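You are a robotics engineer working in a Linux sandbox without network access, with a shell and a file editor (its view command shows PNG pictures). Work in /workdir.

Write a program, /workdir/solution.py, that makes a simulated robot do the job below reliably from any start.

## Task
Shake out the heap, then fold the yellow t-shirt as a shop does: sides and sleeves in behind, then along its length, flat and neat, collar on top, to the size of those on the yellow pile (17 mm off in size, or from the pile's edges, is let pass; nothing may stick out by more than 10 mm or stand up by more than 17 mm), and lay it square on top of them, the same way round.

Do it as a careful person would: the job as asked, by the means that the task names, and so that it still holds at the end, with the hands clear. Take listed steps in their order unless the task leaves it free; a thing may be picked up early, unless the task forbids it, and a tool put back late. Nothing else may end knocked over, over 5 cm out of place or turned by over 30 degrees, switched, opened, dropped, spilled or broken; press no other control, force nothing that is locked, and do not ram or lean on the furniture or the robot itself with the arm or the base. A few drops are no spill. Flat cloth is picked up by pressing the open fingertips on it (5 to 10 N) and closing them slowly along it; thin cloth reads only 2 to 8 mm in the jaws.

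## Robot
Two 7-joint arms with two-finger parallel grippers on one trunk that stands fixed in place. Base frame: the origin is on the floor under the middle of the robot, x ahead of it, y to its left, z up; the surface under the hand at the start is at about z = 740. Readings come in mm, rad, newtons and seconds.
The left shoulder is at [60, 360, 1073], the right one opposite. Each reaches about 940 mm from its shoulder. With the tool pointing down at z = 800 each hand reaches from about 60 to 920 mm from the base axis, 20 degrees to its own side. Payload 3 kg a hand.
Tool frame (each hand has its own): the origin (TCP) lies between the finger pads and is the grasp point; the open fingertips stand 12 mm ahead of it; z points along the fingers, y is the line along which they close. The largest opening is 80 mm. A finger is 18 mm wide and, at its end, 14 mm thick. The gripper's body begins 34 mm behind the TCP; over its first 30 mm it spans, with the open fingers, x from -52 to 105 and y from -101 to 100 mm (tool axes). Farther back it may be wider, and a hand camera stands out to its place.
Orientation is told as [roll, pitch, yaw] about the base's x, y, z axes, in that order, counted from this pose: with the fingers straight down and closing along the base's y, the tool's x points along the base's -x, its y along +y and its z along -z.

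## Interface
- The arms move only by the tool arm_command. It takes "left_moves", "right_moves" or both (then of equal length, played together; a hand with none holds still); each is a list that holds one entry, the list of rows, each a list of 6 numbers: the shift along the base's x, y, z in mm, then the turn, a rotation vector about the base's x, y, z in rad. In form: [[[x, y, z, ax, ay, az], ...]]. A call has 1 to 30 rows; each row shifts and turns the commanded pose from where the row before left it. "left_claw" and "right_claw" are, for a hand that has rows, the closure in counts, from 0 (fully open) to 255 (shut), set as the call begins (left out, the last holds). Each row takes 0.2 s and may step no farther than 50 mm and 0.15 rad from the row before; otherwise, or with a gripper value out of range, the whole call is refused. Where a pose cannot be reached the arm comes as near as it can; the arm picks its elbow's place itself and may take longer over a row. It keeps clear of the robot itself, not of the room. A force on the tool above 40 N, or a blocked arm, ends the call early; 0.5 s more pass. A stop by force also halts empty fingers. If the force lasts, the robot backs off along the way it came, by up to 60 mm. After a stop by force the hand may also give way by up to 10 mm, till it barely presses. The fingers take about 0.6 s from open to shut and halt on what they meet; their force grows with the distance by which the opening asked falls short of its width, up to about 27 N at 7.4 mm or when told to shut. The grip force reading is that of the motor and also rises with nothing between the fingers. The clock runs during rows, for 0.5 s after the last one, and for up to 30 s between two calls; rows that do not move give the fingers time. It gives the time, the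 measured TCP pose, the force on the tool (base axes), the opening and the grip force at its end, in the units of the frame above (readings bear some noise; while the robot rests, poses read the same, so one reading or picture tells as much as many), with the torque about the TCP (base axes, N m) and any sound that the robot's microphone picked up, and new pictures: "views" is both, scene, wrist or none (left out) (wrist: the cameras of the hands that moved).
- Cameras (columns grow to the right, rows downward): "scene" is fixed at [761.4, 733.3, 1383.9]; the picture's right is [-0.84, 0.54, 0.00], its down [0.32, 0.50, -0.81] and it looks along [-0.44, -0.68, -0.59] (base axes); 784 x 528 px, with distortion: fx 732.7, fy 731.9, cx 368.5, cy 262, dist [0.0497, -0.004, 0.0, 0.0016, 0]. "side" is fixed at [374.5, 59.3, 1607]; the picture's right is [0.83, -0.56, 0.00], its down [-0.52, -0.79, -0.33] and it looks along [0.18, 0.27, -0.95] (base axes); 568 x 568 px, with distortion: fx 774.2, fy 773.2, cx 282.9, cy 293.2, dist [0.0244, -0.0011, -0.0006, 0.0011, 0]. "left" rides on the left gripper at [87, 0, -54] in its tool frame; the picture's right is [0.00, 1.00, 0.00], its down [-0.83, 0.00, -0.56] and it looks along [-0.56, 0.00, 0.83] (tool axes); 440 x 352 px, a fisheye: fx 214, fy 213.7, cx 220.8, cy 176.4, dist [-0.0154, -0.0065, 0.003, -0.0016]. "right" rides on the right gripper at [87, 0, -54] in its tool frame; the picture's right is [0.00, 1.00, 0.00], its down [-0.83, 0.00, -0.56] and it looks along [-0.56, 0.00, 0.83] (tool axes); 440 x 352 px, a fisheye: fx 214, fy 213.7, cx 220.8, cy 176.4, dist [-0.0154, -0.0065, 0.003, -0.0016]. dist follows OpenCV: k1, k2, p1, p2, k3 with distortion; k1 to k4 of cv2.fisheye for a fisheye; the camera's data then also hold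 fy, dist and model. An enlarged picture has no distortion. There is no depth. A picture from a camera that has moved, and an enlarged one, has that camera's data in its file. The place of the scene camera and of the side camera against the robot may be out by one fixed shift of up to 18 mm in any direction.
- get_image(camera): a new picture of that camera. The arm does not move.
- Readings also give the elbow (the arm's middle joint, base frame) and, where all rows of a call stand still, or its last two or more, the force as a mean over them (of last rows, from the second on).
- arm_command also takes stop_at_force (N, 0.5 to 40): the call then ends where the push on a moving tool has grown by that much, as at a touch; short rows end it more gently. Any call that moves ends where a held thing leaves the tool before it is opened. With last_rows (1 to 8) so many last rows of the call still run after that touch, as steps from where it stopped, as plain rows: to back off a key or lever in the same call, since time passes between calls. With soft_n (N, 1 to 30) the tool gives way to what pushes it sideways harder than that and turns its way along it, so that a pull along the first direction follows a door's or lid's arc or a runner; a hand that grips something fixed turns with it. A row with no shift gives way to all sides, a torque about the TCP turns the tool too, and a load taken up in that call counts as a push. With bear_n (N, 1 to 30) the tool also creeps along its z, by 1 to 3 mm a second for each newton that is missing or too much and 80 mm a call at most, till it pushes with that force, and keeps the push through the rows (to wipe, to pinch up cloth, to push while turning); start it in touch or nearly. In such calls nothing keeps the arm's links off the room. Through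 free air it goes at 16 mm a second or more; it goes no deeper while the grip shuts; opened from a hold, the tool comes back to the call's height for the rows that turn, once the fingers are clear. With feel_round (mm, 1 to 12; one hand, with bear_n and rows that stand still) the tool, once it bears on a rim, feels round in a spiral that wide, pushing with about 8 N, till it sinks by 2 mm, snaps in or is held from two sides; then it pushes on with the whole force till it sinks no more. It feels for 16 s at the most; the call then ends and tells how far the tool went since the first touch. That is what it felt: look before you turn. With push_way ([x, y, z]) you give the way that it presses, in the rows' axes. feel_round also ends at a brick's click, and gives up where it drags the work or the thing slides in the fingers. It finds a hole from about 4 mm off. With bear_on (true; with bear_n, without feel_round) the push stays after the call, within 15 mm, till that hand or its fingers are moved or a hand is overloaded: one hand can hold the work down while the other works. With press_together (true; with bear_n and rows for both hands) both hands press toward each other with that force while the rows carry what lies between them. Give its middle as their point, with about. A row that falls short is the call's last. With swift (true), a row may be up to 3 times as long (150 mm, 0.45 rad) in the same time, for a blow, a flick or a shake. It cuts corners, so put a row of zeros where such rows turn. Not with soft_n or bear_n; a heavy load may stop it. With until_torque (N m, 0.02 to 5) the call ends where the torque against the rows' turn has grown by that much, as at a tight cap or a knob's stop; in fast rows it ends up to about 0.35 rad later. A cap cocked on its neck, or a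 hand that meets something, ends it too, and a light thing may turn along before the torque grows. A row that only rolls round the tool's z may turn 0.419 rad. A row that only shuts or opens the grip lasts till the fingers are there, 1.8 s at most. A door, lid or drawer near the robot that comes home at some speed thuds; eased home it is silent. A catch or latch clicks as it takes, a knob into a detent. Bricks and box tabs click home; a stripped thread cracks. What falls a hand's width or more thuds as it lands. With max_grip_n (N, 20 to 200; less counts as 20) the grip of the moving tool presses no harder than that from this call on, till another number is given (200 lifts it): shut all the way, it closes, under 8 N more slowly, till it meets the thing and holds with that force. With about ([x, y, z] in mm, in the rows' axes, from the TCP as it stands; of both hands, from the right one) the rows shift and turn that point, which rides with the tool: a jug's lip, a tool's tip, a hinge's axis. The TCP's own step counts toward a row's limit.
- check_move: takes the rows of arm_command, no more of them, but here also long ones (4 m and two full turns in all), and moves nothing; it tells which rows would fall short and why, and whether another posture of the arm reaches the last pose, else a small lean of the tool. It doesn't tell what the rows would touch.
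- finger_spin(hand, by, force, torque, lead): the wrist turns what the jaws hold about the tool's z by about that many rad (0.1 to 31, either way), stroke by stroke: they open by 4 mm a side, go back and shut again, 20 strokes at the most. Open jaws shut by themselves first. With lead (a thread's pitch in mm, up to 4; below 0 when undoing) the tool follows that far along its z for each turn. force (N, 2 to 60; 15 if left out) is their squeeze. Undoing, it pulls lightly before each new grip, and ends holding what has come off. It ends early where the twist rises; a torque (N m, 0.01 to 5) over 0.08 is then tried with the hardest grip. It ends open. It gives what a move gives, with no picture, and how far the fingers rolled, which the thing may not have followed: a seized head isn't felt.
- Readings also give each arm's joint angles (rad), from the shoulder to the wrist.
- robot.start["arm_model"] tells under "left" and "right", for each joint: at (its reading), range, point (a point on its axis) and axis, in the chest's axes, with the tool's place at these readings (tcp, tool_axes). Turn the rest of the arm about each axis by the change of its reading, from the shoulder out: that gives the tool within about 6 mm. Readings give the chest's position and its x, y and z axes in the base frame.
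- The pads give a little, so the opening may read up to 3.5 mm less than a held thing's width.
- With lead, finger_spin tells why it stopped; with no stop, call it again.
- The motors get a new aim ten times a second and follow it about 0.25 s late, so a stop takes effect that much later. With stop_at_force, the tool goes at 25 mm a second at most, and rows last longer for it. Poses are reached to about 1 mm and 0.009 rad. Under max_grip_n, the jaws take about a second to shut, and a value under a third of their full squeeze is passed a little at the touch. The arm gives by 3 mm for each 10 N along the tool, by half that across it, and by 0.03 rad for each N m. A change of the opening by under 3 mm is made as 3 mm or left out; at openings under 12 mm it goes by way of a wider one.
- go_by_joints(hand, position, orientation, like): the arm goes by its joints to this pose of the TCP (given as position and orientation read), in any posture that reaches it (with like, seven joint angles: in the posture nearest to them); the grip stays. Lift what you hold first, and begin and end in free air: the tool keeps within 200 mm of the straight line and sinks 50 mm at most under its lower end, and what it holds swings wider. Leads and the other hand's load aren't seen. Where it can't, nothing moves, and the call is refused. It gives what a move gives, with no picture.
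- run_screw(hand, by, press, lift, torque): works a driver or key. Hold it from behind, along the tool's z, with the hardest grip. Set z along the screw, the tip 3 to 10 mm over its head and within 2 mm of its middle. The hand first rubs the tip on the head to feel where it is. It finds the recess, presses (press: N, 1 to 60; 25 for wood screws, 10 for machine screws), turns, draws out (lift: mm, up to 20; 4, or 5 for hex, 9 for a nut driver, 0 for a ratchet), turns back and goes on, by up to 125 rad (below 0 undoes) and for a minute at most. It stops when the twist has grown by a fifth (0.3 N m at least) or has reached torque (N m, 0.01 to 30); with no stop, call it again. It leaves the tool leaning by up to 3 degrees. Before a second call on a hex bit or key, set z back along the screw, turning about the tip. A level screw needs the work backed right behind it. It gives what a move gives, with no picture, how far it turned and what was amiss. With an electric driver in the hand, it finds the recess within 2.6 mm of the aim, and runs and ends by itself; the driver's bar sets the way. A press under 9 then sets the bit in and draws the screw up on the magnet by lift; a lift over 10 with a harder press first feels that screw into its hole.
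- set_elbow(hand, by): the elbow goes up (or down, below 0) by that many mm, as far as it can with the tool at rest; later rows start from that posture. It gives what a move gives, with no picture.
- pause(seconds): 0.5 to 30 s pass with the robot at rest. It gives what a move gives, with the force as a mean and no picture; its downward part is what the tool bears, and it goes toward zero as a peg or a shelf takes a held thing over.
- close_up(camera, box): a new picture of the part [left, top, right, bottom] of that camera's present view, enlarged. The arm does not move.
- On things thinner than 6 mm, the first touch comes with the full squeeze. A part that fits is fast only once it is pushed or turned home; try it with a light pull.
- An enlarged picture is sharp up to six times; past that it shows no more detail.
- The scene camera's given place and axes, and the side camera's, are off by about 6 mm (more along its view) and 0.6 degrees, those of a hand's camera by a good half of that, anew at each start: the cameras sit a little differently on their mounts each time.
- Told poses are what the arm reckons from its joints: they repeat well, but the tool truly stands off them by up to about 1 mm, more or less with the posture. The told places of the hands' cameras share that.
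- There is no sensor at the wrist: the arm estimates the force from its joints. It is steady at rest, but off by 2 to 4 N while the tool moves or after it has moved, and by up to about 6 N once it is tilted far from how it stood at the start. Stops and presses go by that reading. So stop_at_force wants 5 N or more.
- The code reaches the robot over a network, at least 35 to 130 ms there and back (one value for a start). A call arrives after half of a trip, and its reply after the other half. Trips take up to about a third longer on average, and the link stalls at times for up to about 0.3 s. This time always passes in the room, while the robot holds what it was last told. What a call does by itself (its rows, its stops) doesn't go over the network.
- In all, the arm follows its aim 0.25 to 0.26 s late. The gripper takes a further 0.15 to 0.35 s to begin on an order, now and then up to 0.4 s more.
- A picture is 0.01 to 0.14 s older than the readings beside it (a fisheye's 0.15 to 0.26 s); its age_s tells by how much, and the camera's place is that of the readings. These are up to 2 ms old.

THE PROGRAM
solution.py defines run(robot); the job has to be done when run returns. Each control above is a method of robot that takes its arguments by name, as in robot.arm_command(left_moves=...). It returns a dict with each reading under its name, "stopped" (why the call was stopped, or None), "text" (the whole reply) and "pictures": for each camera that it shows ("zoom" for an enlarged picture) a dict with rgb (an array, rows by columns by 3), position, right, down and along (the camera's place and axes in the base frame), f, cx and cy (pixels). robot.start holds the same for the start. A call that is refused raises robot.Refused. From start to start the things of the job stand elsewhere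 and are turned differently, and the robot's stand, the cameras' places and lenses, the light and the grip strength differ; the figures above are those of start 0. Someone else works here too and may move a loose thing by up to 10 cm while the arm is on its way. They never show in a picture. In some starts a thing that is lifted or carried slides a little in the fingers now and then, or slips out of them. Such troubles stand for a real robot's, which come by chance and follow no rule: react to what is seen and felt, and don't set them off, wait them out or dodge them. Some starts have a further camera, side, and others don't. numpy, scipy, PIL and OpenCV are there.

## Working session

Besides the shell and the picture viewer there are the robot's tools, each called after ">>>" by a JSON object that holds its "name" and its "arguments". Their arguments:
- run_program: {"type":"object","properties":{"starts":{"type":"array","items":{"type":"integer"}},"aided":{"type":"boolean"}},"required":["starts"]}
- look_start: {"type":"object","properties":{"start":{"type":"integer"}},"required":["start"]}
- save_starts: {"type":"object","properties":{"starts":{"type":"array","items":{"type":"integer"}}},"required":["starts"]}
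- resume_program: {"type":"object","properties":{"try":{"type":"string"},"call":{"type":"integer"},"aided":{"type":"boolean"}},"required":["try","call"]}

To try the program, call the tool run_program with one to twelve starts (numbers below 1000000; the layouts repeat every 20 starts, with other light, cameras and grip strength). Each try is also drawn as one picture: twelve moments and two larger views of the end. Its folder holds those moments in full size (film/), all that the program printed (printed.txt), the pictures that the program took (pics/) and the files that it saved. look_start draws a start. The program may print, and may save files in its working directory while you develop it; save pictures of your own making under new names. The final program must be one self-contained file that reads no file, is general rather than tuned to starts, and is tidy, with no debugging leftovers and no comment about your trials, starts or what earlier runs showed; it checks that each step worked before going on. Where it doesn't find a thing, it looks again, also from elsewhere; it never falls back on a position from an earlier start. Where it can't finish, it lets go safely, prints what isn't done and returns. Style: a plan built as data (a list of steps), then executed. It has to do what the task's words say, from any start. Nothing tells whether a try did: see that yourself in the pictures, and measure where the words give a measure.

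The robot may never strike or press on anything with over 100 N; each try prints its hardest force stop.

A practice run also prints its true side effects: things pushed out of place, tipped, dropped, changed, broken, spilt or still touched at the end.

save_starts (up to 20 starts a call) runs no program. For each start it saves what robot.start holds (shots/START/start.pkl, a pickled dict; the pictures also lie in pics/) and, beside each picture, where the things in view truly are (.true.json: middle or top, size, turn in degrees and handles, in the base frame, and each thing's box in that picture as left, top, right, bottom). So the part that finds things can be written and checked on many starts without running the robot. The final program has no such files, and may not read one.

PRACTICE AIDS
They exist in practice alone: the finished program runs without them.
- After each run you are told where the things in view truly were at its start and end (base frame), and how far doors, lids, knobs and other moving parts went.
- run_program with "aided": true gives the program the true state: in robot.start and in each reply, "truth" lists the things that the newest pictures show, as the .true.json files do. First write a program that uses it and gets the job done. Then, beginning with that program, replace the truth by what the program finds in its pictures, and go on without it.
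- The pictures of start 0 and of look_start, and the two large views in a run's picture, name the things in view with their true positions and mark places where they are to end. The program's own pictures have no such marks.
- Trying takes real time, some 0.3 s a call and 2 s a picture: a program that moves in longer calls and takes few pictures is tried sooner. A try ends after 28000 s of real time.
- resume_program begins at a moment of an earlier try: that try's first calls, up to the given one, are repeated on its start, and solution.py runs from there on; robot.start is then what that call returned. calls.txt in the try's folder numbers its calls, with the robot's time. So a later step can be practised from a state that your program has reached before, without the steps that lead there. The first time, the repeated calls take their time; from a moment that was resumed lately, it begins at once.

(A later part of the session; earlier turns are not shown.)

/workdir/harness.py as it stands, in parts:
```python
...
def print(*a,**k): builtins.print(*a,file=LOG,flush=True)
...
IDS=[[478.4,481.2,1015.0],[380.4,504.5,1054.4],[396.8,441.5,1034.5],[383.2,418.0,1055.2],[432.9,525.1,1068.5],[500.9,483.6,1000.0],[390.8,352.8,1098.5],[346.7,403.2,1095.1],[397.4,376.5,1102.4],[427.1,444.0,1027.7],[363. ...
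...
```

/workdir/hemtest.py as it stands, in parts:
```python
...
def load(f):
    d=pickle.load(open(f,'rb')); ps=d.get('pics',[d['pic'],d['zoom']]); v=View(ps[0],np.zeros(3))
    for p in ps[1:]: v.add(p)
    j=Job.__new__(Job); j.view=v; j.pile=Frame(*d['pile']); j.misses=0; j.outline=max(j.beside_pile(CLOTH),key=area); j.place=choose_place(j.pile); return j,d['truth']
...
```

```bash
cd /workdir && cat core.py
```

```text
"""Shakes out a t-shirt, folds it as a shop does and lays it on the pile.

Lengths are in mm and angles in degrees. Cloth is taken by closing the fingertips along it, and
the left hand's camera looks down on the result after every move.
"""
import itertools

import cv2
import numpy as np
from scipy.ndimage import median_filter, uniform_filter1d
from scipy.optimize import least_squares
from scipy.spatial import cKDTree
from scipy.spatial.transform import Rotation

HANDS = ("left", "right")
SIDE = {"left": 1, "right": -1}
SHOULDER = {"left": np.array([60.0, 360.0, 1073.0]), "right": np.array([60.0, -360.0, 1073.0])}
DOWN = np.diag([-1.0, 1.0, -1.0])
STILL = [0.0] * 6
TABLE = 740.0
TABLE_EDGE = 246.0
CLOTH = TABLE + 3
PILE_TOP = TABLE + 42
PILE_RIM = PILE_TOP - 8
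PINCH_Z = TABLE + 14.3


class Trouble(Exception):
    """A step did not work."""


class Miss(Trouble):
    """A grip did not take; the step can be done again."""


def need(ok, why, kind=Trouble):
    if not ok:
        raise kind(why)


# ---------------------------------------------------------------- plane geometry

def unit(v):
    return np.asarray(v, float) / max(np.linalg.norm(v), 1e-9)


def apart(a, b):
    return np.linalg.norm(np.subtract(a, b), axis=-1)


def heading(degrees):
    return np.array([np.cos(np.radians(degrees)), np.sin(np.radians(degrees))])


def azimuth(v):
    v = np.asarray(v)
    return np.degrees(np.arctan2(v[..., 1], v[..., 0]))


def left_of(v):
    return np.array([-v[1], v[0]])


def off_segment(point, a, b):
    return apart(point, a + unit(b - a) * np.clip((point - a) @ unit(b - a), 0, apart(a, b)))


def wrap(degrees, about=0.0, period=360.0):
    return about + (degrees - about + period / 2) % period - period / 2


def at(xy, z):
    xy = np.asarray(xy, float)
    return np.concatenate([xy, np.full(xy.shape[:-1] + (1,), float(z))], -1)


class Frame:
    """Place of a shape on the table: v runs along it, u to its right."""

    def __init__(self, origin, along):
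        self.origin, self.v = np.asarray(origin, float), unit(along)
        self.u = -left_of(self.v)

    def world(self, uv):
        return self.origin + np.asarray(uv, float) @ [self.u, self.v]

    def local(self, xy):
        return (np.asarray(xy, float) - self.origin) @ np.array([self.u, self.v]).T


def mirrored(half):
    half = np.array(half, float)
    return np.vstack([half, half[::-1] * [-1, 1]])


def evenly(polygon, step):
    ring = np.vstack([polygon, polygon[:1]])
    run = np.r_[0, np.cumsum(apart(ring[1:], ring[:-1]))]
    s = np.arange(0, run[-1], step)
    return np.stack([np.interp(s, run, ring[:, k]) for k in range(2)], -1)


def area(outline):
    return cv2.contourArea(outline.astype(np.float32), True)


def middle(outline):
    m = cv2.moments(outline.astype(np.float32))
    return np.array([m["m10"], m["m01"]]) / m["m00"]


SHIRT = mirrored([[161, 0], [161, 258], [198, 250], [250, 322], [135, 395], [56, 430], [50, 442], [25, 433]])
BODY = np.array([p for p in evenly(SHIRT, 8.0) if p[1] < 235 or abs(p[0]) < 130])
FOLDED = mirrored([[30, -115], [78, -111], [86, -103], [91, 20], [91, 78], [84, 87], [58, 93], [48, 104], [25, 96]])


# ---------------------------------------------------------------- arms

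def radius(hand, xy):
    return apart(xy, SHOULDER[hand][:2])


def outward(hand, xy):
    return unit(np.asarray(xy) - SHOULDER[hand][:2])


def leaned(lean):
    """Rotation that leans fingers pointing down toward a level vector, by its length in degrees."""
    return Rotation.from_rotvec(np.radians([lean[1], -lean[0], 0.0])).as_matrix()


def wrist_reach(hand, p, fingers):
    out = at(outward(hand, p[:2]), 0.0)
    side = unit(out - fingers * (out @ fingers))
    return np.linalg.norm(p - 210 * fingers - 88 * side - SHOULDER[hand])


def pose(hand, xy, z, yaw, lean=(0.0, 0.0)):
    """Tool pose; the fingers lean as far as a distant or a cramped place calls for."""
    p, out = at(xy, z), outward(hand, xy)
    cramped = np.clip((280 - radius(hand, xy)) / 3.5, 0, 20) * np.clip((1000 - z) / 150, 0, 1)
    for extra in range(0, 42, 2):
        tilt = leaned(np.asarray(lean) + (extra - cramped) * out)
        if wrist_reach(hand, p, -tilt[:, 2]) < 709:
            break
    return p, tilt @ Rotation.from_euler("z", yaw, degrees=True).as_matrix() @ DOWN


def easy_yaw(hand, xy, line, turn=0.0):
    """The yaw with the jaws closing along line that leaves the wrist most room for a later turn."""
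    return wrap(azimuth(line) - 90, azimuth(outward(hand, xy)) - 45 * SIDE[hand] - turn / 2, 180)


def counts(opening):
    return int(round(255 * (1 - opening / 80)))


def difference(a, b):
    return np.r_[b[0] - a[0], Rotation.from_matrix(b[1] @ a[1].T).as_rotvec()]


def spaced(stations, step):
    """Evenly timed stations along a list of them, the first left out. A station is {hand: pose}."""
    legs = [{h: difference(a[h], b[h]) for h in b} for a, b in zip(stations, stations[1:])]
    cost = [max(max(np.linalg.norm(d[:3]) / step, np.linalg.norm(d[3:]) / 0.13, 1e-6) for d in leg.values())
            for leg in legs]
    clock = np.r_[0, np.cumsum(cost)]
    out = []
    for t in np.linspace(0, clock[-1], int(np.ceil(clock[-1])) + 1)[1:]:
        i = min(np.searchsorted(clock, t, side="right") - 1, len(cost) - 1)
        part = (t - clock[i]) / cost[i]
        out.append({h: (stations[i][h][0] + part * d[:3],
                        Rotation.from_rotvec(part * d[3:]).as_matrix() @ stations[i][h][1])
                    for h, d in legs[i].items()})
    return out


def chain(model, angles):
    """Tool place, tool axes and elbow place at these joint angles, in the chest's axes."""
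    turn, shift, joints = np.eye(3), np.zeros(3), []
    for axis, point, by in zip(model["axis"], np.array(model["point"]), np.subtract(angles, model["at"])):
        joints.append(turn @ point + shift)
        step = cv2.Rodrigues(unit(axis) * by)[0]
        turn, shift = turn @ step, shift + turn @ (point - step @ point)
    return turn @ model["tcp"] + shift, turn @ np.transpose(model["tool_axes"]), joints[3]


def posture(model, hand, goal, swing):
    """Joint angles for a tool pose with the elbow up and swung outward by about swing mm."""
    chest = at((0, 0), SHOULDER[hand][2])
    out = outward(hand, goal[0][:2])
    elbow = SHOULDER[hand] + at(SIDE[hand] * swing * left_of(out), 300.0)
    low, high = np.transpose(model["range"]) + [[0.08], [-0.08]]

    def errors(angles):
        p, axes, e = chain(model, angles)
        return np.r_[p + chest - goal[0], 150 * (axes - goal[1]).ravel(), 0.03 * (e + chest - elbow)]

    seeds = [[-np.radians(azimuth(out) + SIDE[hand] * aside), 0.4, -np.radians(SIDE[hand] * aside), 2.0, 0, 0.8,
              SIDE[hand] * roll] for aside in (5, 50) for roll in (-2.3, 0.7)]
    fits = (least_squares(errors, np.clip(s, low, high), bounds=(low, high), max_nfev=40) for s in seeds)
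    return min(fits, key=lambda r: r.cost).x


class Arms:
    """Moves the hands along poses and checks that they arrive."""

    def __init__(self, robot):
        self.robot = robot
        self.state = robot.start

    def now(self, hand):
        turn = Rotation.from_euler("xyz", self.state[hand + "_orientation"]).as_matrix()
        return np.array(self.state[hand + "_position"], float), turn @ DOWN

    def play(self, rows, opening=None, **options):
        """Runs each hand's rows; False if they were cut short."""
        if opening is not None:
            options.update({h + "_claw": counts(opening) for h in rows})
        for first in range(0, len(next(iter(rows.values()))), 30):
            moves = {h + "_moves": [[list(map(float, r)) for r in rs[first:first + 30]]] for h, rs in rows.items()}
            self.state = self.robot.arm_command(**moves, **options)
            if self.state["stopped"] or "out of reach" in self.state["text"]:
                return False
        return True

    def miss(self, station):
        gaps = [difference(self.now(h), p) for h, p in station.items()]
        return max(np.linalg.norm(d[:3]) + 100 * np.linalg.norm(d[3:]) for d in gaps)

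    def move(self, *legs, **options):
        """Each leg is (stations, mm per row). True if the hands got to the last station."""
        hands = list(legs[0][0][0])
        path = [{h: self.now(h) for h in hands}]
        for stations, step in legs:
            path += spaced([path[-1], *stations], step)
        for _ in range(4):
            rows = {h: [difference(a[h], b[h]) for a, b in zip(path, path[1:])] for h in hands}
            if self.play(rows, **options) or self.state["stopped"]:
                break
            k = min(int(np.argmin([self.miss(s) for s in path])) + 1, len(path) - 1)
            here = {h: self.now(h) for h in hands}
            path = [here, *spaced([here, path[k]], 40), *path[k + 1:]]
        return self.miss(path[-1]) < 30

    def travel(self, hand, goal, swing=0.0):
        """Takes an empty hand through free air to a pose, in a posture with room to work."""
        if self.miss({hand: goal}) < 5:
            return True
        angles = posture(self.robot.start["arm_model"][hand], hand, goal, swing)
        turn = Rotation.from_matrix(goal[1] @ DOWN).as_euler("xyz")
        try:
            self.state = self.robot.go_by_joints(hand=hand, position=goal[0].tolist(), orientation=turn.tolist(),
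                                                 like=angles.tolist())
        except self.robot.Refused:
            return self.move(([{hand: goal}], 48))
        return self.miss({hand: goal}) < 30

    def grip(self, hands, opening):
        self.play({h: [STILL] for h in hands}, opening)

    def holds(self, hands):
        return all(0.5 < self.state[h + "_opening"] < 25 for h in hands)

    def rise(self, hands, z=900.0, **options):
        self.move(([{h: (at(self.now(h)[0][:2], max(z, self.now(h)[0][2])), self.now(h)[1]) for h in hands}], 45),
                  **options)

    def let_go(self):
        """Opens the hands, lower down if they still hold cloth, and takes them up."""
        for hand in HANDS:
            if self.state[hand + "_opening"] < 70:
                p, axes = self.now(hand)
                if self.holds([hand]) and p[2] > 870:
                    self.move(([{hand: (at(p[:2], 870), axes)}], 40))
                self.grip([hand], 50)
        self.rise(HANDS, 930)
        self.grip(HANDS, 80)


# ---------------------------------------------------------------- sight

CELL = 2.0
ORIGIN = np.array([TABLE_EDGE - 4, -200.0])
GRID = np.stack(np.meshgrid(np.arange(ORIGIN[0], 980, CELL), np.arange(ORIGIN[1], 860, CELL), indexing="ij"), -1)


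def project(camera, points):
    d = np.asarray(points, float) - camera["position"]
    x, y, z = d @ camera["right"], d @ camera["down"], d @ camera["along"]
    if camera.get("model") == "fisheye":
        r = np.hypot(x, y) + 1e-9
        angle = np.arctan2(r, z)
        scale = angle * np.polyval([*camera["dist"][::-1], 1.0], angle ** 2) / r
    else:
        scale = 1 / np.maximum(z, 1.0)
    return np.stack([x * scale * camera["f"] + camera["cx"],
                     y * scale * camera.get("fy", camera["f"]) + camera["cy"]], -1)


class View:
    """A wide picture and enlarged parts of it, read on level planes."""

    def __init__(self, picture, mount):
        self.axes = np.array([picture["right"], picture["down"], picture["along"]])
        self.eye = picture["position"] + mount @ self.axes
        self.pictures = []
        self.add(picture)

    def add(self, picture):
        self.pictures.append(dict(picture, position=self.eye))

    def colours(self, xy, z):
        out = np.zeros(xy.shape[:-1] + (3,), np.float32)
        for picture in self.pictures:
            uv = project(picture, at(xy, z)).astype(np.float32)
            size = np.array(picture["rgb"].shape[1::-1])
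            inside = np.all((uv >= 1) & (uv <= size - 2), -1)
            out[inside] = cv2.remap(np.asarray(picture["rgb"], np.float32), uv, None, cv2.INTER_LINEAR)[inside]
        return out

    def yellow(self, z):
        r, g, b = np.moveaxis(cv2.GaussianBlur(self.colours(GRID, z), (0, 0), 0.7) + 4, -1, 0)
        return (((r - b) > 0.3 * (r + b)) & (r > 0.98 * g)).astype(np.uint8)

    def shade(self, xy):
        return np.log(self.colours(xy, CLOTH)[..., :2].sum(-1) + 8)


def filled(polygon):
    mask = np.zeros(GRID.shape[:2], np.uint8)
    return cv2.fillPoly(mask, [np.round((polygon - ORIGIN) / CELL)[:, ::-1].astype(np.int32)], 1)


def outlines(mask, least=4000):
    """The large patches of a mask as smooth counter-clockwise outlines, a point every 2 mm."""
    fine = cv2.resize(cv2.GaussianBlur(mask.astype(np.float32), (0, 0), 0.8), None, fx=2, fy=2) > 0.45
    found = []
    for c in cv2.findContours(fine.astype(np.uint8), cv2.RETR_EXTERNAL, cv2.CHAIN_APPROX_NONE)[0]:
        ring = (c[:, 0, ::-1] - 0.5) * CELL / 2 + ORIGIN
        if abs(area(ring)) > least:
            ring = ring if area(ring) > 0 else ring[::-1]
            found.append(evenly(np.mean([np.roll(ring, k, 0) for k in range(-2, 3)], 0), 2.0))
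    return found


def refit(frame, points, outline):
    """The frame moved a little, so that these of its points lie on the outline, and their gaps."""
    tree, centre = cKDTree(outline), points.mean(0)
    start = frame.world(centre)

    def moved(x):
        turned = Frame(start + x[:2] - 100, heading(azimuth(frame.v) + x[2] - 100))
        return Frame(turned.world(-centre), turned.v)

    fit = least_squares(lambda x: tree.query(moved(x).world(points))[0], [100.0] * 3, loss="cauchy", f_scale=4.0,
                        diff_step=4e-3, max_nfev=30)
    return moved(fit.x), fit.fun


def fit_shape(points, outline):
    """The frame in which the points of a shape lie best on an outline, and their gaps."""
    inside = filled(outline)
    depth = cv2.distanceTransform(inside, cv2.DIST_L2, 3)
    gap = np.minimum(depth + cv2.distanceTransform(1 - inside, cv2.DIST_L2, 3), 8)
    places = np.argwhere(depth[::4, ::4] >= min(35, depth[::4, ::4].max())) * 4
    centre, tries = (points.min(0) + points.max(0)) / 2, []
    for angle in range(0, 360, 6):
        ring = np.round(Frame((0, 0), heading(angle)).world(points[::2] - centre) / CELL).astype(int)
        cells = np.clip(places[:, None] + ring, 0, np.array(gap.shape) - 1)
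        cost = gap[cells[..., 0], cells[..., 1]].mean(1)
        placed = Frame(ORIGIN + CELL * places[np.argmin(cost)], heading(angle))
        tries.append((cost.min(), Frame(placed.world(-centre), placed.v)))
    fits = [refit(frame, points, outline) for _, frame in sorted(tries, key=lambda t: t[0])[:6]]
    return min(fits, key=lambda fit: np.log1p((fit[1] / 4) ** 2).sum())


def flank(frame, outline, side, v):
    """How far the outline reaches to one side of the frame's axis at v."""
    local = frame.local(outline)
    near = np.abs(local[:, 1] - v) < 4
    return (side * local[near, 0]).max() if near.any() else 0.0


def end(frame, outline, way, u):
    """The v at which the outline ends, one way along the frame, at u."""
    local = frame.local(outline)
    near = np.abs(local[:, 0] - u) < max(4, np.abs(local[:, 0] - u).min() + 1)
    return way * (way * local[near, 1]).max()


def extreme(outline, way):
    return outline[np.argmax(outline @ way)]


def pointing(outline, tip):
    """The way in which a tip of the outline points."""
    i = int(np.argmin(apart(outline, tip)))
    way = unit(outline[(i + 20) % len(outline)] - outline[i - 20])
    return -left_of(way)


def corners(outline):
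    turn = wrap(azimuth(np.roll(outline, -18, 0) - outline) - azimuth(outline - np.roll(outline, 18, 0)))
    peak = np.max([np.roll(turn, k) for k in range(-12, 13)], 0)
    return np.flatnonzero((turn == peak) & (turn > 45))


def stitched(view, outline):
    """Where a dark line of stitches runs along the outline."""
    along = np.roll(outline, -5, 0) - np.roll(outline, 5, 0)
    inward = along[:, ::-1] * [-1, 1] / np.maximum(apart(along, 0), 1)[:, None]
    shade = view.shade(outline + np.arange(3, 36)[:, None, None] * inward)
    dips = uniform_filter1d(np.minimum(shade[10:], shade[:-10]) - shade[5:-5], 9, axis=1, mode="wrap")
    return median_filter(dips.max(0), 15, mode="wrap") > 0.045


def find_hem(view, outline):
    """Frame at the middle of a hem that lies flat, v into the shirt, or None."""
    sewn, count, found = stitched(view, outline), len(outline), [(0.58, None)]
    for i, j in itertools.permutations(corners(outline), 2):
        edge, width = (i + np.arange((j - i) % count)) % count, apart(outline[i], outline[j])
        frame = Frame((outline[i] + outline[j]) / 2, left_of(outline[j] - outline[i]))
        local = frame.local(outline)
        if 235 < width < 350 and len(edge) < 0.68 * width and np.abs(local[edge, 1]).max() < 28:
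            sides = local[np.array([i - 40, i - 75, j + 40, j + 75]) % count]
            skew = np.abs(np.abs(sides[:, 0]) - width / 2) / np.maximum(sides[:, 1], 1)
            print("hem?", frame.origin, int(azimuth(frame.v)), int(width), skew, round(sewn[edge].mean(), 2))
            if local[:, 1].max() > 270:
                found.append((sewn[edge].mean() - 0.35 * skew.max(), frame))
    return max(found, key=lambda f: f[0])[1]


def neckline(view, shirt):
    """How clearly the deep neckline of the shirt's front shows."""
    u = np.linspace(-32, 32, 33)
    shade = view.shade(shirt.world([np.stack([u, v + u ** 2 / 75], -1) for v in np.arange(358, 402, 0.5)]))
    return np.median((shade[16:] + shade[:-16]) / 2 - shade[8:-8], axis=1).max()


def clearance(pile, points):
    """Distance of points from the pile."""
    return np.linalg.norm(np.maximum(np.abs(pile.local(points)) - [100, 120], 0), axis=-1)
```

```bash
cd /workdir && sed -n 1,420p logic.py
```

```text
# ---------------------------------------------------------------- the job

class Job:
    """What is known so far."""

    def __init__(self, robot):
        self.robot, self.arms = robot, Arms(robot)
        self.pile = None            # middle of the pile's top shirt, v toward its collar
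        self.place = None           # where the shirt is to lie for folding
        self.shirt = None           # middle of the shirt's hem, v toward its collar
        self.view = self.outline = None
        self.mount = np.zeros(3)    # how far the camera sits from its told place, in its own axes
        self.misses = 0             # pinches in a row that closed on nothing

    def look(self, centre, z=1170.0, turned=False):
        """Takes a picture from straight above a place."""
        out, way = outward("left", centre), -1 if turned else 1
        for back in range(0, 300, 20):
            eye = pose("left", centre + (85 * way - back) * out, z, azimuth(out) - 180 * turned, -20 * way * out)
            if turned or eye[1][:2, 2] @ out < -np.sin(np.radians(19 - back / 8)):
                break
        if min(self.arms.now(h)[0][2] for h in HANDS) < 875 or min(self.arms.state[h + "_opening"] for h in HANDS) < 70:
            self.arms.rise(HANDS, 880, opening=80)
        self.arms.travel("right", pose("right", (330, -170), 1000, 30))
        need(self.arms.travel("left", eye), "the camera could not be brought over the table")
        self.view = View(self.robot.get_image(camera="left")["pictures"]["left"], self.mount)

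    def enlarge(self, points, z):
        wide = self.view.pictures[0]
        uv, size = project(wide, at(points, z)), np.array(wide["rgb"].shape[1::-1])
        side = min(np.ptp(uv, axis=0).max() + 16, size.min() - 2)
        centre = np.clip((uv.min(0) + uv.max(0)) / 2, side / 2, size - side / 2)
        box = [int(x) for x in (*(centre - side / 2), *(centre + side / 2))]
        self.view.add(self.robot.close_up(camera="left", box=box)["pictures"]["zoom"])

    def beside_pile(self, z):
        """Outlines of the yellow cloth that is not the pile."""
        box = self.pile.world([[u, v] for u in (-112, 112) for v in (-132, 132)])
        eye = self.view.eye
        top = eye[:2] + (box - eye[:2]) * (eye[2] - z) / (eye[2] - PILE_TOP - 25)
        hidden = cv2.convexHull(np.vstack([box, top]).astype(np.float32))[:, 0]
        return outlines(self.view.yellow(z) * (1 - filled(hidden)), 7000)

    def see_shirt(self, centre=(520, 400), z=1170.0, plane=CLOTH):
        """Finds the shirt's outline on the table; False if it is not there."""
        for spot in (centre, (450, 250)):
            self.look(np.array(spot, float), z)
            if self.beside_pile(plane):
                self.enlarge(max(self.beside_pile(plane), key=area), plane)
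                self.outline = max(self.beside_pile(plane), key=area)
                return True
        return False

    def free_y(self):
        """The y beyond which the table is clear of the pile."""
        return max(self.pile.world([[u, v] for u in (-100, 100) for v in (-120, 120)])[:, 1].max(), 110)


def piles_in_view(job):
    fits = [fit_shape(evenly(FOLDED, 6.0), o) for o in outlines(job.view.yellow(PILE_RIM), 20000)]
    return sorted(((np.mean(gaps < 6), frame) for frame, gaps in fits), key=lambda f: -f[0])


def measure_pile(job, guess, turned=False):
    job.look(guess, 1080, turned)
    job.enlarge([guess + 190 * heading(a) for a in range(0, 360, 45)], PILE_RIM)
    for share, frame in piles_in_view(job):
        print("pile?", frame.origin, round(azimuth(frame.v), 1), round(share, 2))
        if share > 0.72 and apart(frame.origin, guess) < 140:
            job.pile = frame
            return True
    return False


def find_pile(job):
    for spot in ((600, 130), (650, -30), (520, 400)):
        job.look(np.array(spot, float))
        if any(measure_pile(job, frame.origin) for _, frame in piles_in_view(job)):
            return set_camera(job)
    raise Trouble("the pile was not found")


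def set_camera(job):
    """Seen with the hand turned half round, the pile is off by as much the other way."""
    first, axes = job.pile, job.view.axes
    if measure_pile(job, first.origin, turned=True) and apart(job.pile.origin, first.origin) < 25:
        shift = (job.pile.origin - first.origin) / 2
        job.mount = axes @ at(shift, 0)
        job.pile = Frame(first.origin + shift, first.v + job.pile.v)
        print("mount", job.mount)


def room(place, pile):
    """Margins by which a shirt in this place is clear and every grip on it is within reach."""
    edge = place.world(evenly(SHIRT, 25.0))
    hem, sleeve, start, finish = place.world([[-147, 14], [-235, 305], [-64, 10], [-64, 415]])
    camera = place.world([[-180, -15], [-180, 40]])
    return np.array([clearance(pile, edge).min() - 5, 1.5 * clearance(pile, camera).min() + 5,
                     edge[:, 0].min() - TABLE_EDGE, 790 - radius("right", hem), 860 - radius("right", start),
                     862 - radius("right", finish), radius("left", sleeve) - 255,
                     785 - radius("left", place.world([147, 14]))])


def choose_place(pile):
    def shortfall(x):
        return np.r_[np.maximum(30 - room(Frame(x[:2], -heading(x[2])), pile), 0), 0.2 * (x[2] + 31)]

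    x = least_squares(shortfall, [700.0, 310.0, -28.0], diff_step=1e-3).x
    return Frame(x[:2], -heading(x[2]))


# ---------------------------------------------------------------- pinching

def reachable(job, left, right):
    return (270 < radius("left", left) < 850 and radius("right", right) < 850 and radius("left", right) > 200
            and off_segment(right, SHOULDER["left"][:2], left) > 60
            and apart(left, right) > 220 and -15 < wrap(azimuth(left - right), 90) < 170
            and min(left[0], right[0]) > TABLE_EDGE and clearance(job.pile, [left, right]).min() > 10)


def closing_line(hand, xy, line):
    """Where the fingers have to lean, they close across the lean, so that both tips bear."""
    upright = pose(hand, xy, PINCH_Z, 0)[1][2, 2] < -0.9995
    return line if upright else left_of(outward(hand, xy))


def pinch(job, grips, opening, z=PINCH_Z, creep=None):
    """Takes cloth with each hand; grips is {hand: (place, yaw, lean)}.

    While they close, the hands move on by creep, {hand: shift}, so that the inner finger stands still.
    """
    arms, hands = job.arms, list(grips)

    def level(above):
        station = {}
        for hand, (xy, yaw, lean) in grips.items():
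            upright = -pose(hand, xy, z, yaw, lean)[1][2, 2]
            lift = 12 * (upright - 1) + 7 * np.sqrt(max(1 - upright ** 2, 0))
            station[hand] = pose(hand, xy, z + lift - 0.6 * min(job.misses, 2) + above, yaw, lean)
        return station

    for hand, (p, axes) in level(135).items():
        aside = unit(p - level(135)[hands[hands.index(hand) - 1]][0]) * 40
        swing = {"left": 170, "right": 60}[hand] if len(hands) > 1 else -60 * (radius(hand, p[:2]) < 335)
        need(arms.travel(hand, (p + aside, axes), swing), "a hand could not get over the cloth", Miss)
    arms.move(([level(50), level(14)], 40), ([level(0)], 8), opening=opening)
    need(arms.miss(level(0)) < 12, "a hand could not get to the cloth", Miss)
    if creep is None:
        arms.grip(hands, 0)
    else:
        arms.play({h: [[*creep[h] / 2, 0, 0, 0, 0]] * 2 + [STILL] * 2 for h in hands}, 0)
    job.misses = 0 if arms.holds(hands) else job.misses + 1
    need(arms.holds(hands), "the fingers closed on nothing", Miss)


class Pair:
    """Both hands holding cloth, moved as the ends of a bar."""

    def __init__(self, job, left, right, lines, final, opening=52, z=PINCH_Z, vee=0.0, creep=None, tilt=0.0):
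        self.arms = job.arms
        self.centre, self.width = (left + right) / 2, apart(left, right)
        self.angle = wrap(azimuth(left - right), 90)
        self.yaw, grips = {}, {}
        for hand, xy, line in zip(HANDS, (left, right), lines):
            if vee:
                self.yaw[hand] = self.angle - 90 - 90 * SIDE[hand]
            else:
                self.yaw[hand] = easy_yaw(hand, xy, closing_line(hand, xy, line), final - self.angle)
            grips[hand] = xy, self.yaw[hand], -SIDE[hand] * vee * heading(self.angle) + tilt * line
        self.vee = vee
        pinch(job, grips, opening, z, creep and dict(zip(HANDS, creep)))
        if creep:
            left, right = left + creep[0], right + creep[1]
            self.centre, self.width = (left + right) / 2, apart(left, right)

    def station(self, centre, z, angle=None, lean=(0.0, 0.0)):
        angle = self.angle if angle is None else angle
        return {h: pose(h, centre + s * self.width / 2 * heading(angle), z, self.yaw[h] + angle - self.angle,
                        np.asarray(lean) - s * self.vee * heading(angle)) for h, s in SIDE.items()}

    def go(self, *legs):
        need(self.arms.move(*legs), "the hands were stopped on their way")
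        need(self.arms.holds(HANDS), "the cloth slipped out of a hand")

    def hoist(self, centre, z, angle):
        way = [self.station(self.centre + (centre - self.centre) * f, 830 + (z - 830) * min(1, 1.25 * f),
                            self.angle + (angle - self.angle) * f) for f in np.linspace(0, 1, 7)]
        self.go((way, 48))

    def stretch(self, widest, angle):
        rows = int((widest - self.width) / 10)
        if rows > 0:
            self.arms.play({h: [[*(5 * s * heading(angle)), 0, 0, 0, 0]] * rows for h, s in SIDE.items()},
                           stop_at_force=6)
            taut = bool(self.arms.state["stopped"])
            self.width = apart(self.arms.now("left")[0], self.arms.now("right")[0]) - 15 * taut

    def shake(self, way):
        swing = np.r_[70 * way, -40, 0, 0, 0]
        self.arms.play({h: [swing, -swing] * 2 for h in HANDS}, swift=True)

    def lay(self, finish, way, length, angle, z):
        """Lowers the hanging cloth while the hands move along way, so that it trails behind them."""
        path = [(-length - 70, length + 40), (10 - length, length - 30), (10 - 0.7 * length, 0.6 * length),
                (-90, 65), (0, z - TABLE)]
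        stations = [self.station(finish + along * way, TABLE + height, angle) for along, height in path]
        self.go((stations[:1], 48), (stations[1:], 40))

    def release(self, opening=46):
        self.arms.play({h: [STILL, STILL, [0, 0, 30, 0, 0, 0], [0, 0, 45, 0, 0, 0], [0, 0, 48, 0, 0, 0]]
                        for h in HANDS}, opening)

    def ends(self):
        return [self.arms.now(h)[0][:2] for h in HANDS]


def tip_grip(job, tip):
    way = pointing(job.outline, tip)
    return tip - (16 + 13 * min(job.misses, 3)) * way, left_of(way)


def take_tips(job, left, right, final):
    places, lines = zip(*(tip_grip(job, tip) for tip in (left, right)))
    return Pair(job, *places, lines, final)


def tips_reachable(job, left, right):
    return reachable(job, *(tip_grip(job, tip)[0] for tip in (left, right)))


# ---------------------------------------------------------------- shaking out

def draw_out(job, xy, line, z=PINCH_Z):
    """Shakes the shirt with one hand and draws it out on the table."""
    arms = job.arms
    yaw = easy_yaw("left", xy, closing_line("left", xy, line))
    pinch(job, {"left": (xy, yaw, (0, 0))}, 52, z)
    first, last = np.array([470, job.free_y() + 60]), np.array([520, job.free_y() + 480])

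    def way(*points):
        return [{"left": pose("left", p, height, yaw)} for p, height in points]

    need(arms.move((way((xy, z + 145), (first + [10, 70], 1290)), 48)), "the shirt could not be lifted")
    arms.play({"left": [[0, 0, -100, 0, 0, 0], [0, 0, 100, 0, 0, 0]] * 2}, swift=True)
    need(arms.holds(["left"]), "the shirt slipped out of the hand")
    path = [(first + (last - first) * f, height) for f, height in ((0, 1190), (0.25, 1030), (0.65, 850), (1, 765))]
    need(arms.move((way(*path), 48)), "the shirt could not be laid down")
    arms.grip(["left"], 60)
    return [last]


def hang(job, tip):
    return draw_out(job, *tip_grip(job, tip))


def take_off(job):
    return draw_out(job, job.pile.world([0, 65]), job.pile.u, PILE_TOP + 19 - job.misses)


def spread(job, left, right):
    """Shakes the shirt by two tips and lays it with these tips away from the robot."""
    pair = take_tips(job, left, right, 90)
    widest = min(pair.width + 70, 480)
    centre = np.array([400, job.free_y() + 35 + widest / 2])
    pair.hoist(centre, 1190, 90)
    pair.stretch(widest, 90)
    pair.shake(heading(0))
    pair.lay(np.array([635, job.free_y() + 35 + pair.width / 2]), heading(0), 320, 90, 775)
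    pair.release()
    return pair.ends()


def trail_hem(job, left, right):
    """Shakes the shirt by its sleeves and lays it with the hem away from the robot."""
    place = job.place
    angle = wrap(azimuth(place.u), 90)
    pair = take_tips(job, left, right, angle)
    pair.hoist(place.world([0, 150]), 1130, angle)
    pair.stretch(min(pair.width + 90, 470), angle)
    pair.shake(place.v)
    pair.lay(place.world([0, 325]), place.v, 305, angle, 765)
    pair.release()
    return pair.ends()


def hem_grips(job, hem):
    ends = [extreme(job.outline[np.abs(hem.local(job.outline)[:, 1]) < 60], s * hem.u - hem.v) for s in (1, -1)]
    along = unit(ends[0] - ends[1])
    du, dv = np.array(P["lay"][:2]) + 5 * min(job.misses, 2)
    return [p - du * s * along + dv * left_of(along) for p, s in zip(ends, (1, -1))]


def lay_flat(job, left, right):
    """Shakes the shirt by the corners of its hem and lays it in its place."""
    place = job.place
    angle = wrap(azimuth(place.u), 90)
    along = unit(left - right)
    du, dv, slant, w, creep, more = P["lay"]
    lines = [-s * np.cos(np.radians(slant)) * along + np.sin(np.radians(slant)) * left_of(along) for s in (1, -1)]
    pair = Pair(job, left, right, lines, angle, w, creep=[line * creep for line in lines] if creep else None)
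    pair.width += more
    pair.hoist(place.world([0, 370]), 1215, angle)
    pair.stretch(278, angle)
    pair.shake(place.v)
    pair.lay(place.world([0, 15]), -place.v, 425, angle, 757)
    pair.release(50)
    return pair.ends()


def lies_flat(job):
    """Frame of the shirt if it lies spread out whole, else None."""
    if area(job.outline) < 0.78 * area(SHIRT):
        return None
    frame, gaps = fit_shape(BODY, job.outline)
    print("flat?", frame.origin, round(azimuth(frame.v)), round(np.mean(gaps < 10), 2), round(np.mean(gaps < 18), 2))
    return frame if np.mean(gaps < 18) > 0.85 else None


def face_up(job, shirt):
    collar = Frame(shirt.world([0, end(shirt, job.outline, 1, 0) - 433]), shirt.v)
    job.enlarge(collar.world([[-80, 330], [80, 330], [-80, 450], [80, 450]]), CLOTH)
    return neckline(job.view, collar) > 0.05


def sleeves(job, frame, high=0.35):
    """The outermost tips of the sleeves, the one at the frame's right first."""
    upper = job.outline[frame.local(job.outline)[:, 1] > 190]
    return [extreme(upper, s * frame.u + high * frame.v) for s in (1, -1)] if len(upper) else []


def in_reach(job, points):
    """Which of these points the left hand can take alone."""
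    points = np.reshape(points, (-1, 2))
    return points[(clearance(job.pile, points) > 20) & (points[:, 0] > TABLE_EDGE)
                  & (np.abs(radius("left", points) - 555) < 295)]


def farthest(job, point):
    free = in_reach(job, job.outline)
    need(len(free), "the shirt is out of reach")
    return free[np.argmax(apart(free, point))]


def by_tips(job, move, tips):
    """The move with two tips, in whichever order the hands can take them."""
    for left, right in sorted((tips, tips[::-1]), key=lambda t: t[1][1]) if len(tips) == 2 else ():
        if tips_reachable(job, left, right):
            yield move, left, right


def good_moves(job, shirt, done, ends):
    """Moves that open the shirt further, with their grips, the best first.

    done lists the moves since the shirt last hung from one hand, and ends where the last one let go.
    """
    outline, last = job.outline, done[-1] if done else None
    hem = find_hem(job.view, outline) if last not in (hang, lay_flat) else None
    frames = [shirt or job.place] if last is lay_flat else [frame for frame in (shirt, hem) if frame]
    if len(done) < 8 and done[-3:] != [lay_flat, trail_hem, lay_flat]:
        grips = hem and hem_grips(job, hem)
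        if hem and reachable(job, *grips):
            yield lay_flat, *grips
        for frame, high in itertools.product(frames, (0.35, -0.1)):
            yield from by_tips(job, trail_hem, sleeves(job, frame, high))
        if hem and reachable(job, *grips[::-1]):
            yield lay_flat, *grips[::-1]

    tips = [tip for frame in frames for tip in sleeves(job, frame)]
    tips.sort(key=lambda p: -apart(p, middle(outline)))
    if last is hang:
        first = farthest(job, farthest(job, ends[0]))
        tips = [farthest(job, first)]
        if apart(first, tips[0]) > 300:
            yield from by_tips(job, spread, [first, tips[0]])
    elif last and not tips:
        way = unit(ends[0] - ends[1])
        held = [extreme(outline[apart(outline, p) < apart(outline, p).min() + 55], s * way)
                for p, s in zip(ends, (1, -1))]
        tips = [*outline[corners(outline)], *(extreme(outline, s * left_of(way)) for s in (1, -1))]
        tips.sort(key=lambda p: -abs((p - held[0]) @ left_of(way)) - 0.25 * max(apart(held, p)))
        if area(outline) > 0.5 * area(SHIRT) and len(done) < 5:
            for kept in sorted(held, key=lambda p: -apart(p, tips[0])):
                yield from by_tips(job, trail_hem if apart(kept, tips[0]) > 400 else spread, [kept, tips[0]])
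    yield hang, [*in_reach(job, tips), farthest(job, middle(outline))][0]


def next_move(job, done, ends):
    """The next move with its grips; None once the shirt lies face down in its place."""
    found = job.see_shirt()
    if job.view.yellow(PILE_RIM)[filled(job.pile.world(0.85 * FOLDED)) > 0].mean() < 0.8:
        find_pile(job)
        found = job.see_shirt()
    job.place = choose_place(job.pile)
    if not found:
        return (take_off,)
    shirt = lies_flat(job)
    if shirt is not None and done[-1:] == [lay_flat]:
        if face_up(job, shirt):
            side = shirt.world([-flank(shirt, job.outline, -1, 275), 275]), extreme(job.outline, -shirt.u - shirt.v)
            return (spread, *side) if tips_reachable(job, *side) else (hang, sleeves(job, shirt)[0])
        if room(shirt, job.pile).min() > -15:
            job.shirt = shirt
            return None
    return next(good_moves(job, shirt, done, ends))


def shake_out(job):
    done, ends = [], None
    for _ in range(P["moves"]):
        choice = next_move(job, done, ends)
        if choice is None:
            return
        move, *grips = choice
        print("MOVE", move.__name__, *grips)
        try:
            ends = move(job, *grips)
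            done = [] if move is take_off else [hang] if move is hang else done + [move]
        except Trouble as trouble:
```

```bash
cd /workdir && sed -n 421,1000p logic.py
```

```text
            print("Trying again:", trouble)
            job.arms.let_go()
            done = done if 0 < job.misses < 3 else []
    raise Trouble("the shirt did not come to lie flat")


# ---------------------------------------------------------------- folding

def profile(job, side, places):
    return np.array([flank(job.shirt, job.outline, side, v) for v in places])


def follow(job, still):
    """Looks at the shirt again and moves its frame with these points of its outline."""
    shirt = job.shirt
    need(job.see_shirt(shirt.world([0, 220]), 1130), "the shirt is not in sight")
    job.shirt, gaps = refit(shirt, still, job.outline)
    print("prof", *[np.round(profile(job, s, (15, 40, 80, 120, 160, 200, 240, 280, 320, 360, 390))).astype(int)
                    for s in (1, -1)], "moved", shirt.local(job.shirt.world([[0, 0], [0, 430]])).ravel(), round(np.mean(gaps < 8), 2))
    need(np.mean(gaps < 8) > 0.5, "the shirt is in disorder")


def fold_in(job, side, edge, v, half, rise, z):
    """Turns the shirt's edge at v over along an arch, so that the fold comes to lie at half from the middle."""
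    arms, shirt = job.arms, job.shirt
    print("fold", side, round(edge), round(v), "half", round(half))
    start, finish = shirt.world([[side * edge, v], [side * (2 * half - edge), v + rise]])
    way = unit(finish - start)
    yaw = easy_yaw("left", start, way)
    still = shirt.local(job.outline)[::3]
    pinch(job, {"left": (start, yaw, (0, 0))}, 42, creep={"left": 21 * way})
    start = start + 21 * way
    arch = [{"left": pose("left", start + (finish - start) * (1 - np.cos(np.pi * f)) / 2,
                          PINCH_Z + (z - PINCH_Z) * f + 0.425 * apart(start, finish) * np.sin(np.pi * f),
                          yaw, -20 * f * way)} for f in np.linspace(0.1, 1, 10)]
    need(arms.move((arch, 30)) and arms.holds(["left"]), "the cloth slipped out of the hand", Miss)
    arms.play({"left": [STILL, [*(way * 12), 10, 0, 0, 0], [*(way * 5), 45, 0, 0, 0]]}, 30)
    follow(job, still[(side * still[:, 0] < 55) | (still[:, 1] > 410) & (v < 200)])
    need(flank(job.shirt, job.outline, side, v) < half + 25, "the cloth fell back", Miss)


def fold_sleeve(job, side):
    local = job.shirt.local(job.outline)
    local = local[(local[:, 1] > 200) & (local[:, 1] < 380)]
    v = np.clip(local[np.argmax(side * local[:, 0]), 1] - 10, 295, 320)
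    half = P["shalf"][side < 0]
    if side < 0:
        half += np.clip(0.7 * (89 - profile(job, 1, (260, 310, 360)).mean()), -8, 8)
    fold_in(job, side, flank(job.shirt, job.outline, side, v) - 8, v, half, P['srise'], 768 if side > 0 else 774)


def fold_side(job, side):
    v = end(job.shirt, job.outline, -1, side * 120) + P["hv"]
    fold_in(job, side, flank(job.shirt, job.outline, side, v) - 10, v, P["hhalf"], P["hrise"], 763 if side > 0 else 767)
    need(profile(job, side, np.arange(30, 390, 20)).max() < 115, "a side is not folded in")


def fold_length(job):
    shirt, outline, places = job.shirt, job.outline, np.arange(30, 390, 20)
    axis = np.polyfit(places, (profile(job, 1, places) - profile(job, -1, places)) / 2, 1)
    strip = Frame(shirt.world([axis[1], 0]), shirt.v + axis[0] * shirt.u)
    crease = strip.local(outline)[:, 1].max() - P["len"]
    starts = [end(strip, outline, -1, u) + d for u, d in zip((61, -61), P["ld"])]
    left, right = strip.world([[61, starts[0]], [-61, starts[1]]])
    first, last = strip.world([[0, np.mean(starts) + 22], [0, 2 * crease - np.mean(starts)]])
    pair = Pair(job, left, right, [strip.v] * 2, 0, 44, 757, 8, [22 * strip.v] * 2, 4)
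    pair.width += P['wider']
    arch = []
    for f in np.linspace(0.1, 1, 10):
        pair.vee = 8 + 10 * f
        arch.append(pair.station(first + (last - first) * (1 - np.cos(np.pi * f)) / 2,
                                 757 + 23 * f + 140 * np.sin(np.pi * f)))
    pair.go((arch, 30))
    job.arms.grip(HANDS, 36)
    off = [pair.station(last + 10 * strip.v, 792), pair.station(last + 10 * strip.v, 840)]
    pair.width += 110
    job.arms.move(([*off, pair.station(last - 30 * strip.v, 890)], 30))
    need(job.see_shirt(strip.world([0, crease + 110]), 1080, TABLE + 12), "the shirt is not in sight")
    local = strip.local(job.outline)
    print("packet in strip frame", local.min(0), local.max(0), "crease", round(crease), "collar", round(crease + P["len"]))
    job.shirt = Frame(middle(job.outline), strip.v)
    width, length = np.ptp(job.shirt.local(job.outline), axis=0)
    print("packet", round(width), round(length), *[profile(job, s, np.arange(-90, 90, 25)).round() for s in (1, -1)])
    need(165 < width < 220 and 195 < length < 255, "the folded shirt is not of the pile's size")


def stack(job):
    packet, outline, places = job.shirt, job.outline, np.arange(-80, 70, 10)
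    shift = np.median(profile(job, 1, places) - profile(job, -1, places)) / 2
    left, right = [packet.world([shift + u, end(packet, outline, -1, shift + u) + 10]) for u in (64, -64)]
    need(measure_pile(job, job.pile.origin), "the pile is not where it was")
    pile = job.pile
    angle = wrap(azimuth(pile.v) + 90, 90)
    pair = Pair(job, left, right, [packet.v] * 2, angle, 50, 759.5, 8)
    finish = pile.world([-2, -114 + P["cend"]])
    up, over, z = pair.centre + 150 * packet.v, finish + 228 * pile.v, PILE_TOP + 250
    lift = [pair.station(pair.centre + along * packet.v, height) for along, height in ((20, 810), (110, 920))]
    lift += [pair.station(up + (over - up) * f, z, pair.angle + (angle - pair.angle) * f) for f in np.linspace(0, 1, 5)]
    pair.go((lift, 30))
    path = ((205, 210, 5), (115, 125, 12), (40, 53, 20), (0, 30, 25))
    pair.go(([pair.station(finish + along * pile.v, PILE_TOP + height, angle, lean * pile.v)
              for along, height, lean in path], 25))
    job.arms.play({h: [STILL, [*(-15 * pile.v), 10, 0, 0, 0], [*(-10 * pile.v), 45, 0, 0, 0]] for h in HANDS}, 40)
    job.arms.play({h: [[*(-20 * s * pile.u), 30, 0, 0, 0]] * 3 for h, s in SIDE.items()})


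def pat(job):
    """Presses the air out of the shirt with the open fingertips."""
    arms, pile = job.arms, job.pile
    yaw = easy_yaw("right", pile.origin, pile.u)
    places = pile.world([(38, -82), (-38, -82), (-38, -25), (38, -25), (38, 30), (-38, 30)])
    need(arms.travel("left", pose("left", (450, 450), 1050, 0))
         and arms.travel("right", pose("right", places[0], PILE_TOP + 135, yaw)), "a hand could not get over the pile")
    for xy in places:
        above, down = ({"right": pose("right", xy, PILE_TOP + height, yaw)} for height in (66, 23))
        arms.move(([above], 45), ([down], 16), opening=56)
        arms.move(([above], 45))


def inspect(job):
    pile = job.pile
    job.look(pile.origin, 1080)
    job.enlarge([pile.origin + 190 * heading(a) for a in range(0, 360, 45)], PILE_TOP)
    outline = min(outlines(job.view.yellow(PILE_TOP + 10)), key=lambda o: apart(middle(o), pile.origin))
    local = pile.local(outline)
    low, high = local.min(0), local.max(0)
    sides = [np.median([flank(pile, outline, s, v) for v in range(-90, 80, 10)]) for s in (1, -1)]
    print("final", low, high, "sides", np.round(sides))
    need(max(high[0] - sides[0], -low[0] - sides[1]) < 10, "something sticks out")
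    need((np.maximum(-low, high) < [108, 128]).all() and (high - low < [205, 245]).all(), "it is not square on the pile")


PLAN = [
    ("find the pile", find_pile, ()),
    ("shake the shirt out and lay it face down", shake_out, ()),
    ("fold the first sleeve in", fold_sleeve, (1,)),
    ("fold the first side in", fold_side, (1,)),
    ("fold the second sleeve in", fold_sleeve, (-1,)),
    ("fold the second side in", fold_side, (-1,)),
    ("fold the shirt along its length", fold_length, ()),
    ("lay it on the pile, collar on top", stack, ()),
    ("pat it flat", pat, ()),
    ("check that it lies square", inspect, ()),
]


def perform(job, words, step, arguments):
    """Does one step of the plan, again after a missed grip; False if the shirt has to be shaken out anew."""
    for missed in range(3):
        try:
            if missed:
                follow(job, job.shirt.local(job.outline)[::3])
            step(job, *arguments)
            return True
        except Trouble as trouble:
            print(f"Could not {words}: {trouble}.")
            job.arms.let_go()
            if not isinstance(trouble, Miss):
                break
    return False


def run(robot):
    job, left = Job(robot), PLAN
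    for _ in range(P["attempts"]):
        left = list(itertools.dropwhile(lambda step: perform(job, *step), PLAN[job.pile is not None:]))
        if not left:
            return
    print("Not done:", "; ".join(words for words, _, _ in left))
```

```bash
cd /workdir && python3 - <<'E'
import pickle,numpy as np
exec(open('harness.py').read().split('_run=run')[0].split('IDS=')[1].join(['IDS=','']))
for s in [100,103,105,106,107,109,110,113,115,116,117,119]:
    st=pickle.load(open(f'shots/{s}/start.pkl','rb'))
    d=np.linalg.norm(np.array(IDS)-st['left_position'],axis=1)
    print(s,st['left_position'],int(d.argmin()),d.min().round(1),list(st['pictures']))
E
cat mock.py | head -60
```

```text
100 [417.5, 452.3, 1006.0] 18 19.6 ['scene', 'right', 'left', 'side']
103 [383.0, 423.8, 1022.5] 2 25.5 ['scene', 'right', 'left', 'side']
105 [506.3, 462.2, 1031.8] 0 37.7 ['scene', 'right', 'left', 'side']
106 [418.5, 509.0, 1005.5] 11 29.2 ['scene', 'right', 'left', 'side']
107 [439.6, 487.3, 1051.1] 12 41.0 ['scene', 'right', 'left', 'side']
109 [436.2, 511.7, 1008.4] 11 42.6 ['scene', 'right', 'left', 'side']
110 [441.9, 421.6, 1082.2] 12 57.9 ['scene', 'right', 'left', 'side']
113 [498.0, 477.8, 1004.2] 5 7.7 ['scene', 'right', 'left', 'side']
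115 [461.2, 460.1, 1083.0] 12 16.8 ['scene', 'right', 'left', 'side']
116 [439.9, 410.4, 1022.6] 9 36.3 ['scene', 'right', 'left', 'side']
117 [343.8, 455.4, 1044.4] 10 39.5 ['scene', 'right', 'left', 'side']
119 [417.1, 494.2, 1100.4] 17 8.5 ['scene', 'right', 'left', 'side']
import pickle,sys,os,numpy as np,builtins
from scipy.spatial.transform import Rotation as R
os.makedirs('tmp/mock',exist_ok=True)
src=open('solution.py').read(); st=pickle.load(open('shots/0/start.pkl','rb'))
def L(f): return pickle.load(open('/workdir/runs/'+f,'rb'))
class Refused(Exception): pass
class Mock:
    Refused=Refused
    def __init__(s,seq):
        s.start=st; s.s={k:v for k,v in st.items() if k not in('pictures','truth')}; s.seq=seq; s.cur=None; s.t=0; s.q={}
    def rep(s,**k): return dict(s.s,t=s.t,stopped=None,text='',truth=s.cur and [s.cur['truth']],**k)
    def check(s,h,what):
        g=(np.array(s.s[h+'_position']),R.from_euler('xyz',s.s[h+'_orientation']).as_matrix()@G['DOWN']); m=st['arm_model'][h]
        lo,hi=np.transpose(m['range']); q0=np.clip(s.q.get(h,m['at']),lo+.02,hi-.02)
        def err(q):
            p,ax,e=G['chain'](m,q); return np.r_[p+[0,0,1073]-g[0],150*(ax-g[1]).ravel(),.5*(q-q0)]
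        r=G['least_squares'](err,q0,bounds=(lo+.01,hi-.01),max_nfev=15); s.q[h]=r.x
        if np.linalg.norm(r.fun[:12])>6: G['print']('   IK miss',what,h,g[0].round(),r.fun[:3].round(),np.linalg.norm(r.fun[3:12]).round(),r.x.round(2))
    def arm_command(s,**k):
        for h in('left','right'):
            if h+'_moves' in k:
                rows=np.array(k[h+'_moves'][0]); assert 1<=len(rows)<=30 and rows.shape[1]==6
                f=3 if k.get('swift') else 1
                assert np.linalg.norm(rows[:,:3],axis=1).max()<=50*f+1e-6 and np.linalg.norm(rows[:,3:],axis=1).max()<=.15*f,rows
                for i,r in enumerate(rows):
                    s.s[h+'_position']=np.add(s.s[h+'_position'],r[:3]); s.s[h+'_orientation']=(R.from_rotvec(r[3:])*R.from_euler('xyz',s.s[h+'_orientation'])).as_euler('xyz')
                    if IK and (i%2==0 or i==len(rows)-1): s.check(h,i)
                if h+'_claw' in k: c=k[h+'_claw']; assert 0<=c<=255; s.s[h+'_opening']=max(3,round(80*(1-c/255)))
        s.t+=.2*len(rows)+.5; return s.rep()
    def go_by_joints(s,hand,position,orientation,like):
        s.s[hand+'_position']=position; s.s[hand+'_orientation']=orientation; s.s[hand+'_joint angles']=like; s.q[hand]=np.array(like); s.t+=3
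        if IK: s.check(hand,'joints')
        return s.rep()
    def get_image(s,camera):
        if s.s['left_position'][2]>1000: s.cur=L(s.seq.pop(0))
        return s.rep(pictures={camera:s.cur['pic']})
    def close_up(s,camera,box):
        assert 0<=box[0]<box[2]<=440 and 0<=box[1]<box[3]<=352,box
        return s.rep(pictures={'zoom':s.cur['zoom']})
    def __getattr__(s,n): return lambda **k:s.rep()
IK='ik' in sys.argv
os.chdir('tmp/mock'); G={}; exec(src,G)
def mp(job,g,turned=False):
    job.look(g,1080,turned) if IK else 0; job.pile=G['Frame'](*eval(os.environ.get('PILE','(633,-37),(1,.12)'))); return True
G['measure_pile']=mp
faces=[False]*4; G['face_up']=lambda j,s:faces.pop(0)
G['P'].update(eval(os.environ.get('V','{}'))); G['VARIANTS']={}; G['P']['attempts']=1
R18='023_start14/snap_%s.pkl'
seq={'next_move':[R18%x for x in('04u','05u','06u','07u','08u')],'follow':[R18%x for x in('09side','10side','11side','12side','12side','12side')],'fold_length':[R18%'13packet'],'inspect':['018_start3/snap_13end.pkl']*3,'find_pile':[R18%'01pile']*3}
import inspect as I
def gi(s,camera):
    if camera=='scene': return s.rep()
    for f in I.stack():
        if f.function in('stereo','mp','fold_over'): break
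        if f.function in seq: s.cur=L(seq[f.function].pop(0)); break
    return s.rep(pictures={camera:s.cur['pic']})
Mock.get_image=gi
G['run'](Mock(seq)); G['LOG'].close(); print(open('log.txt').read())
```

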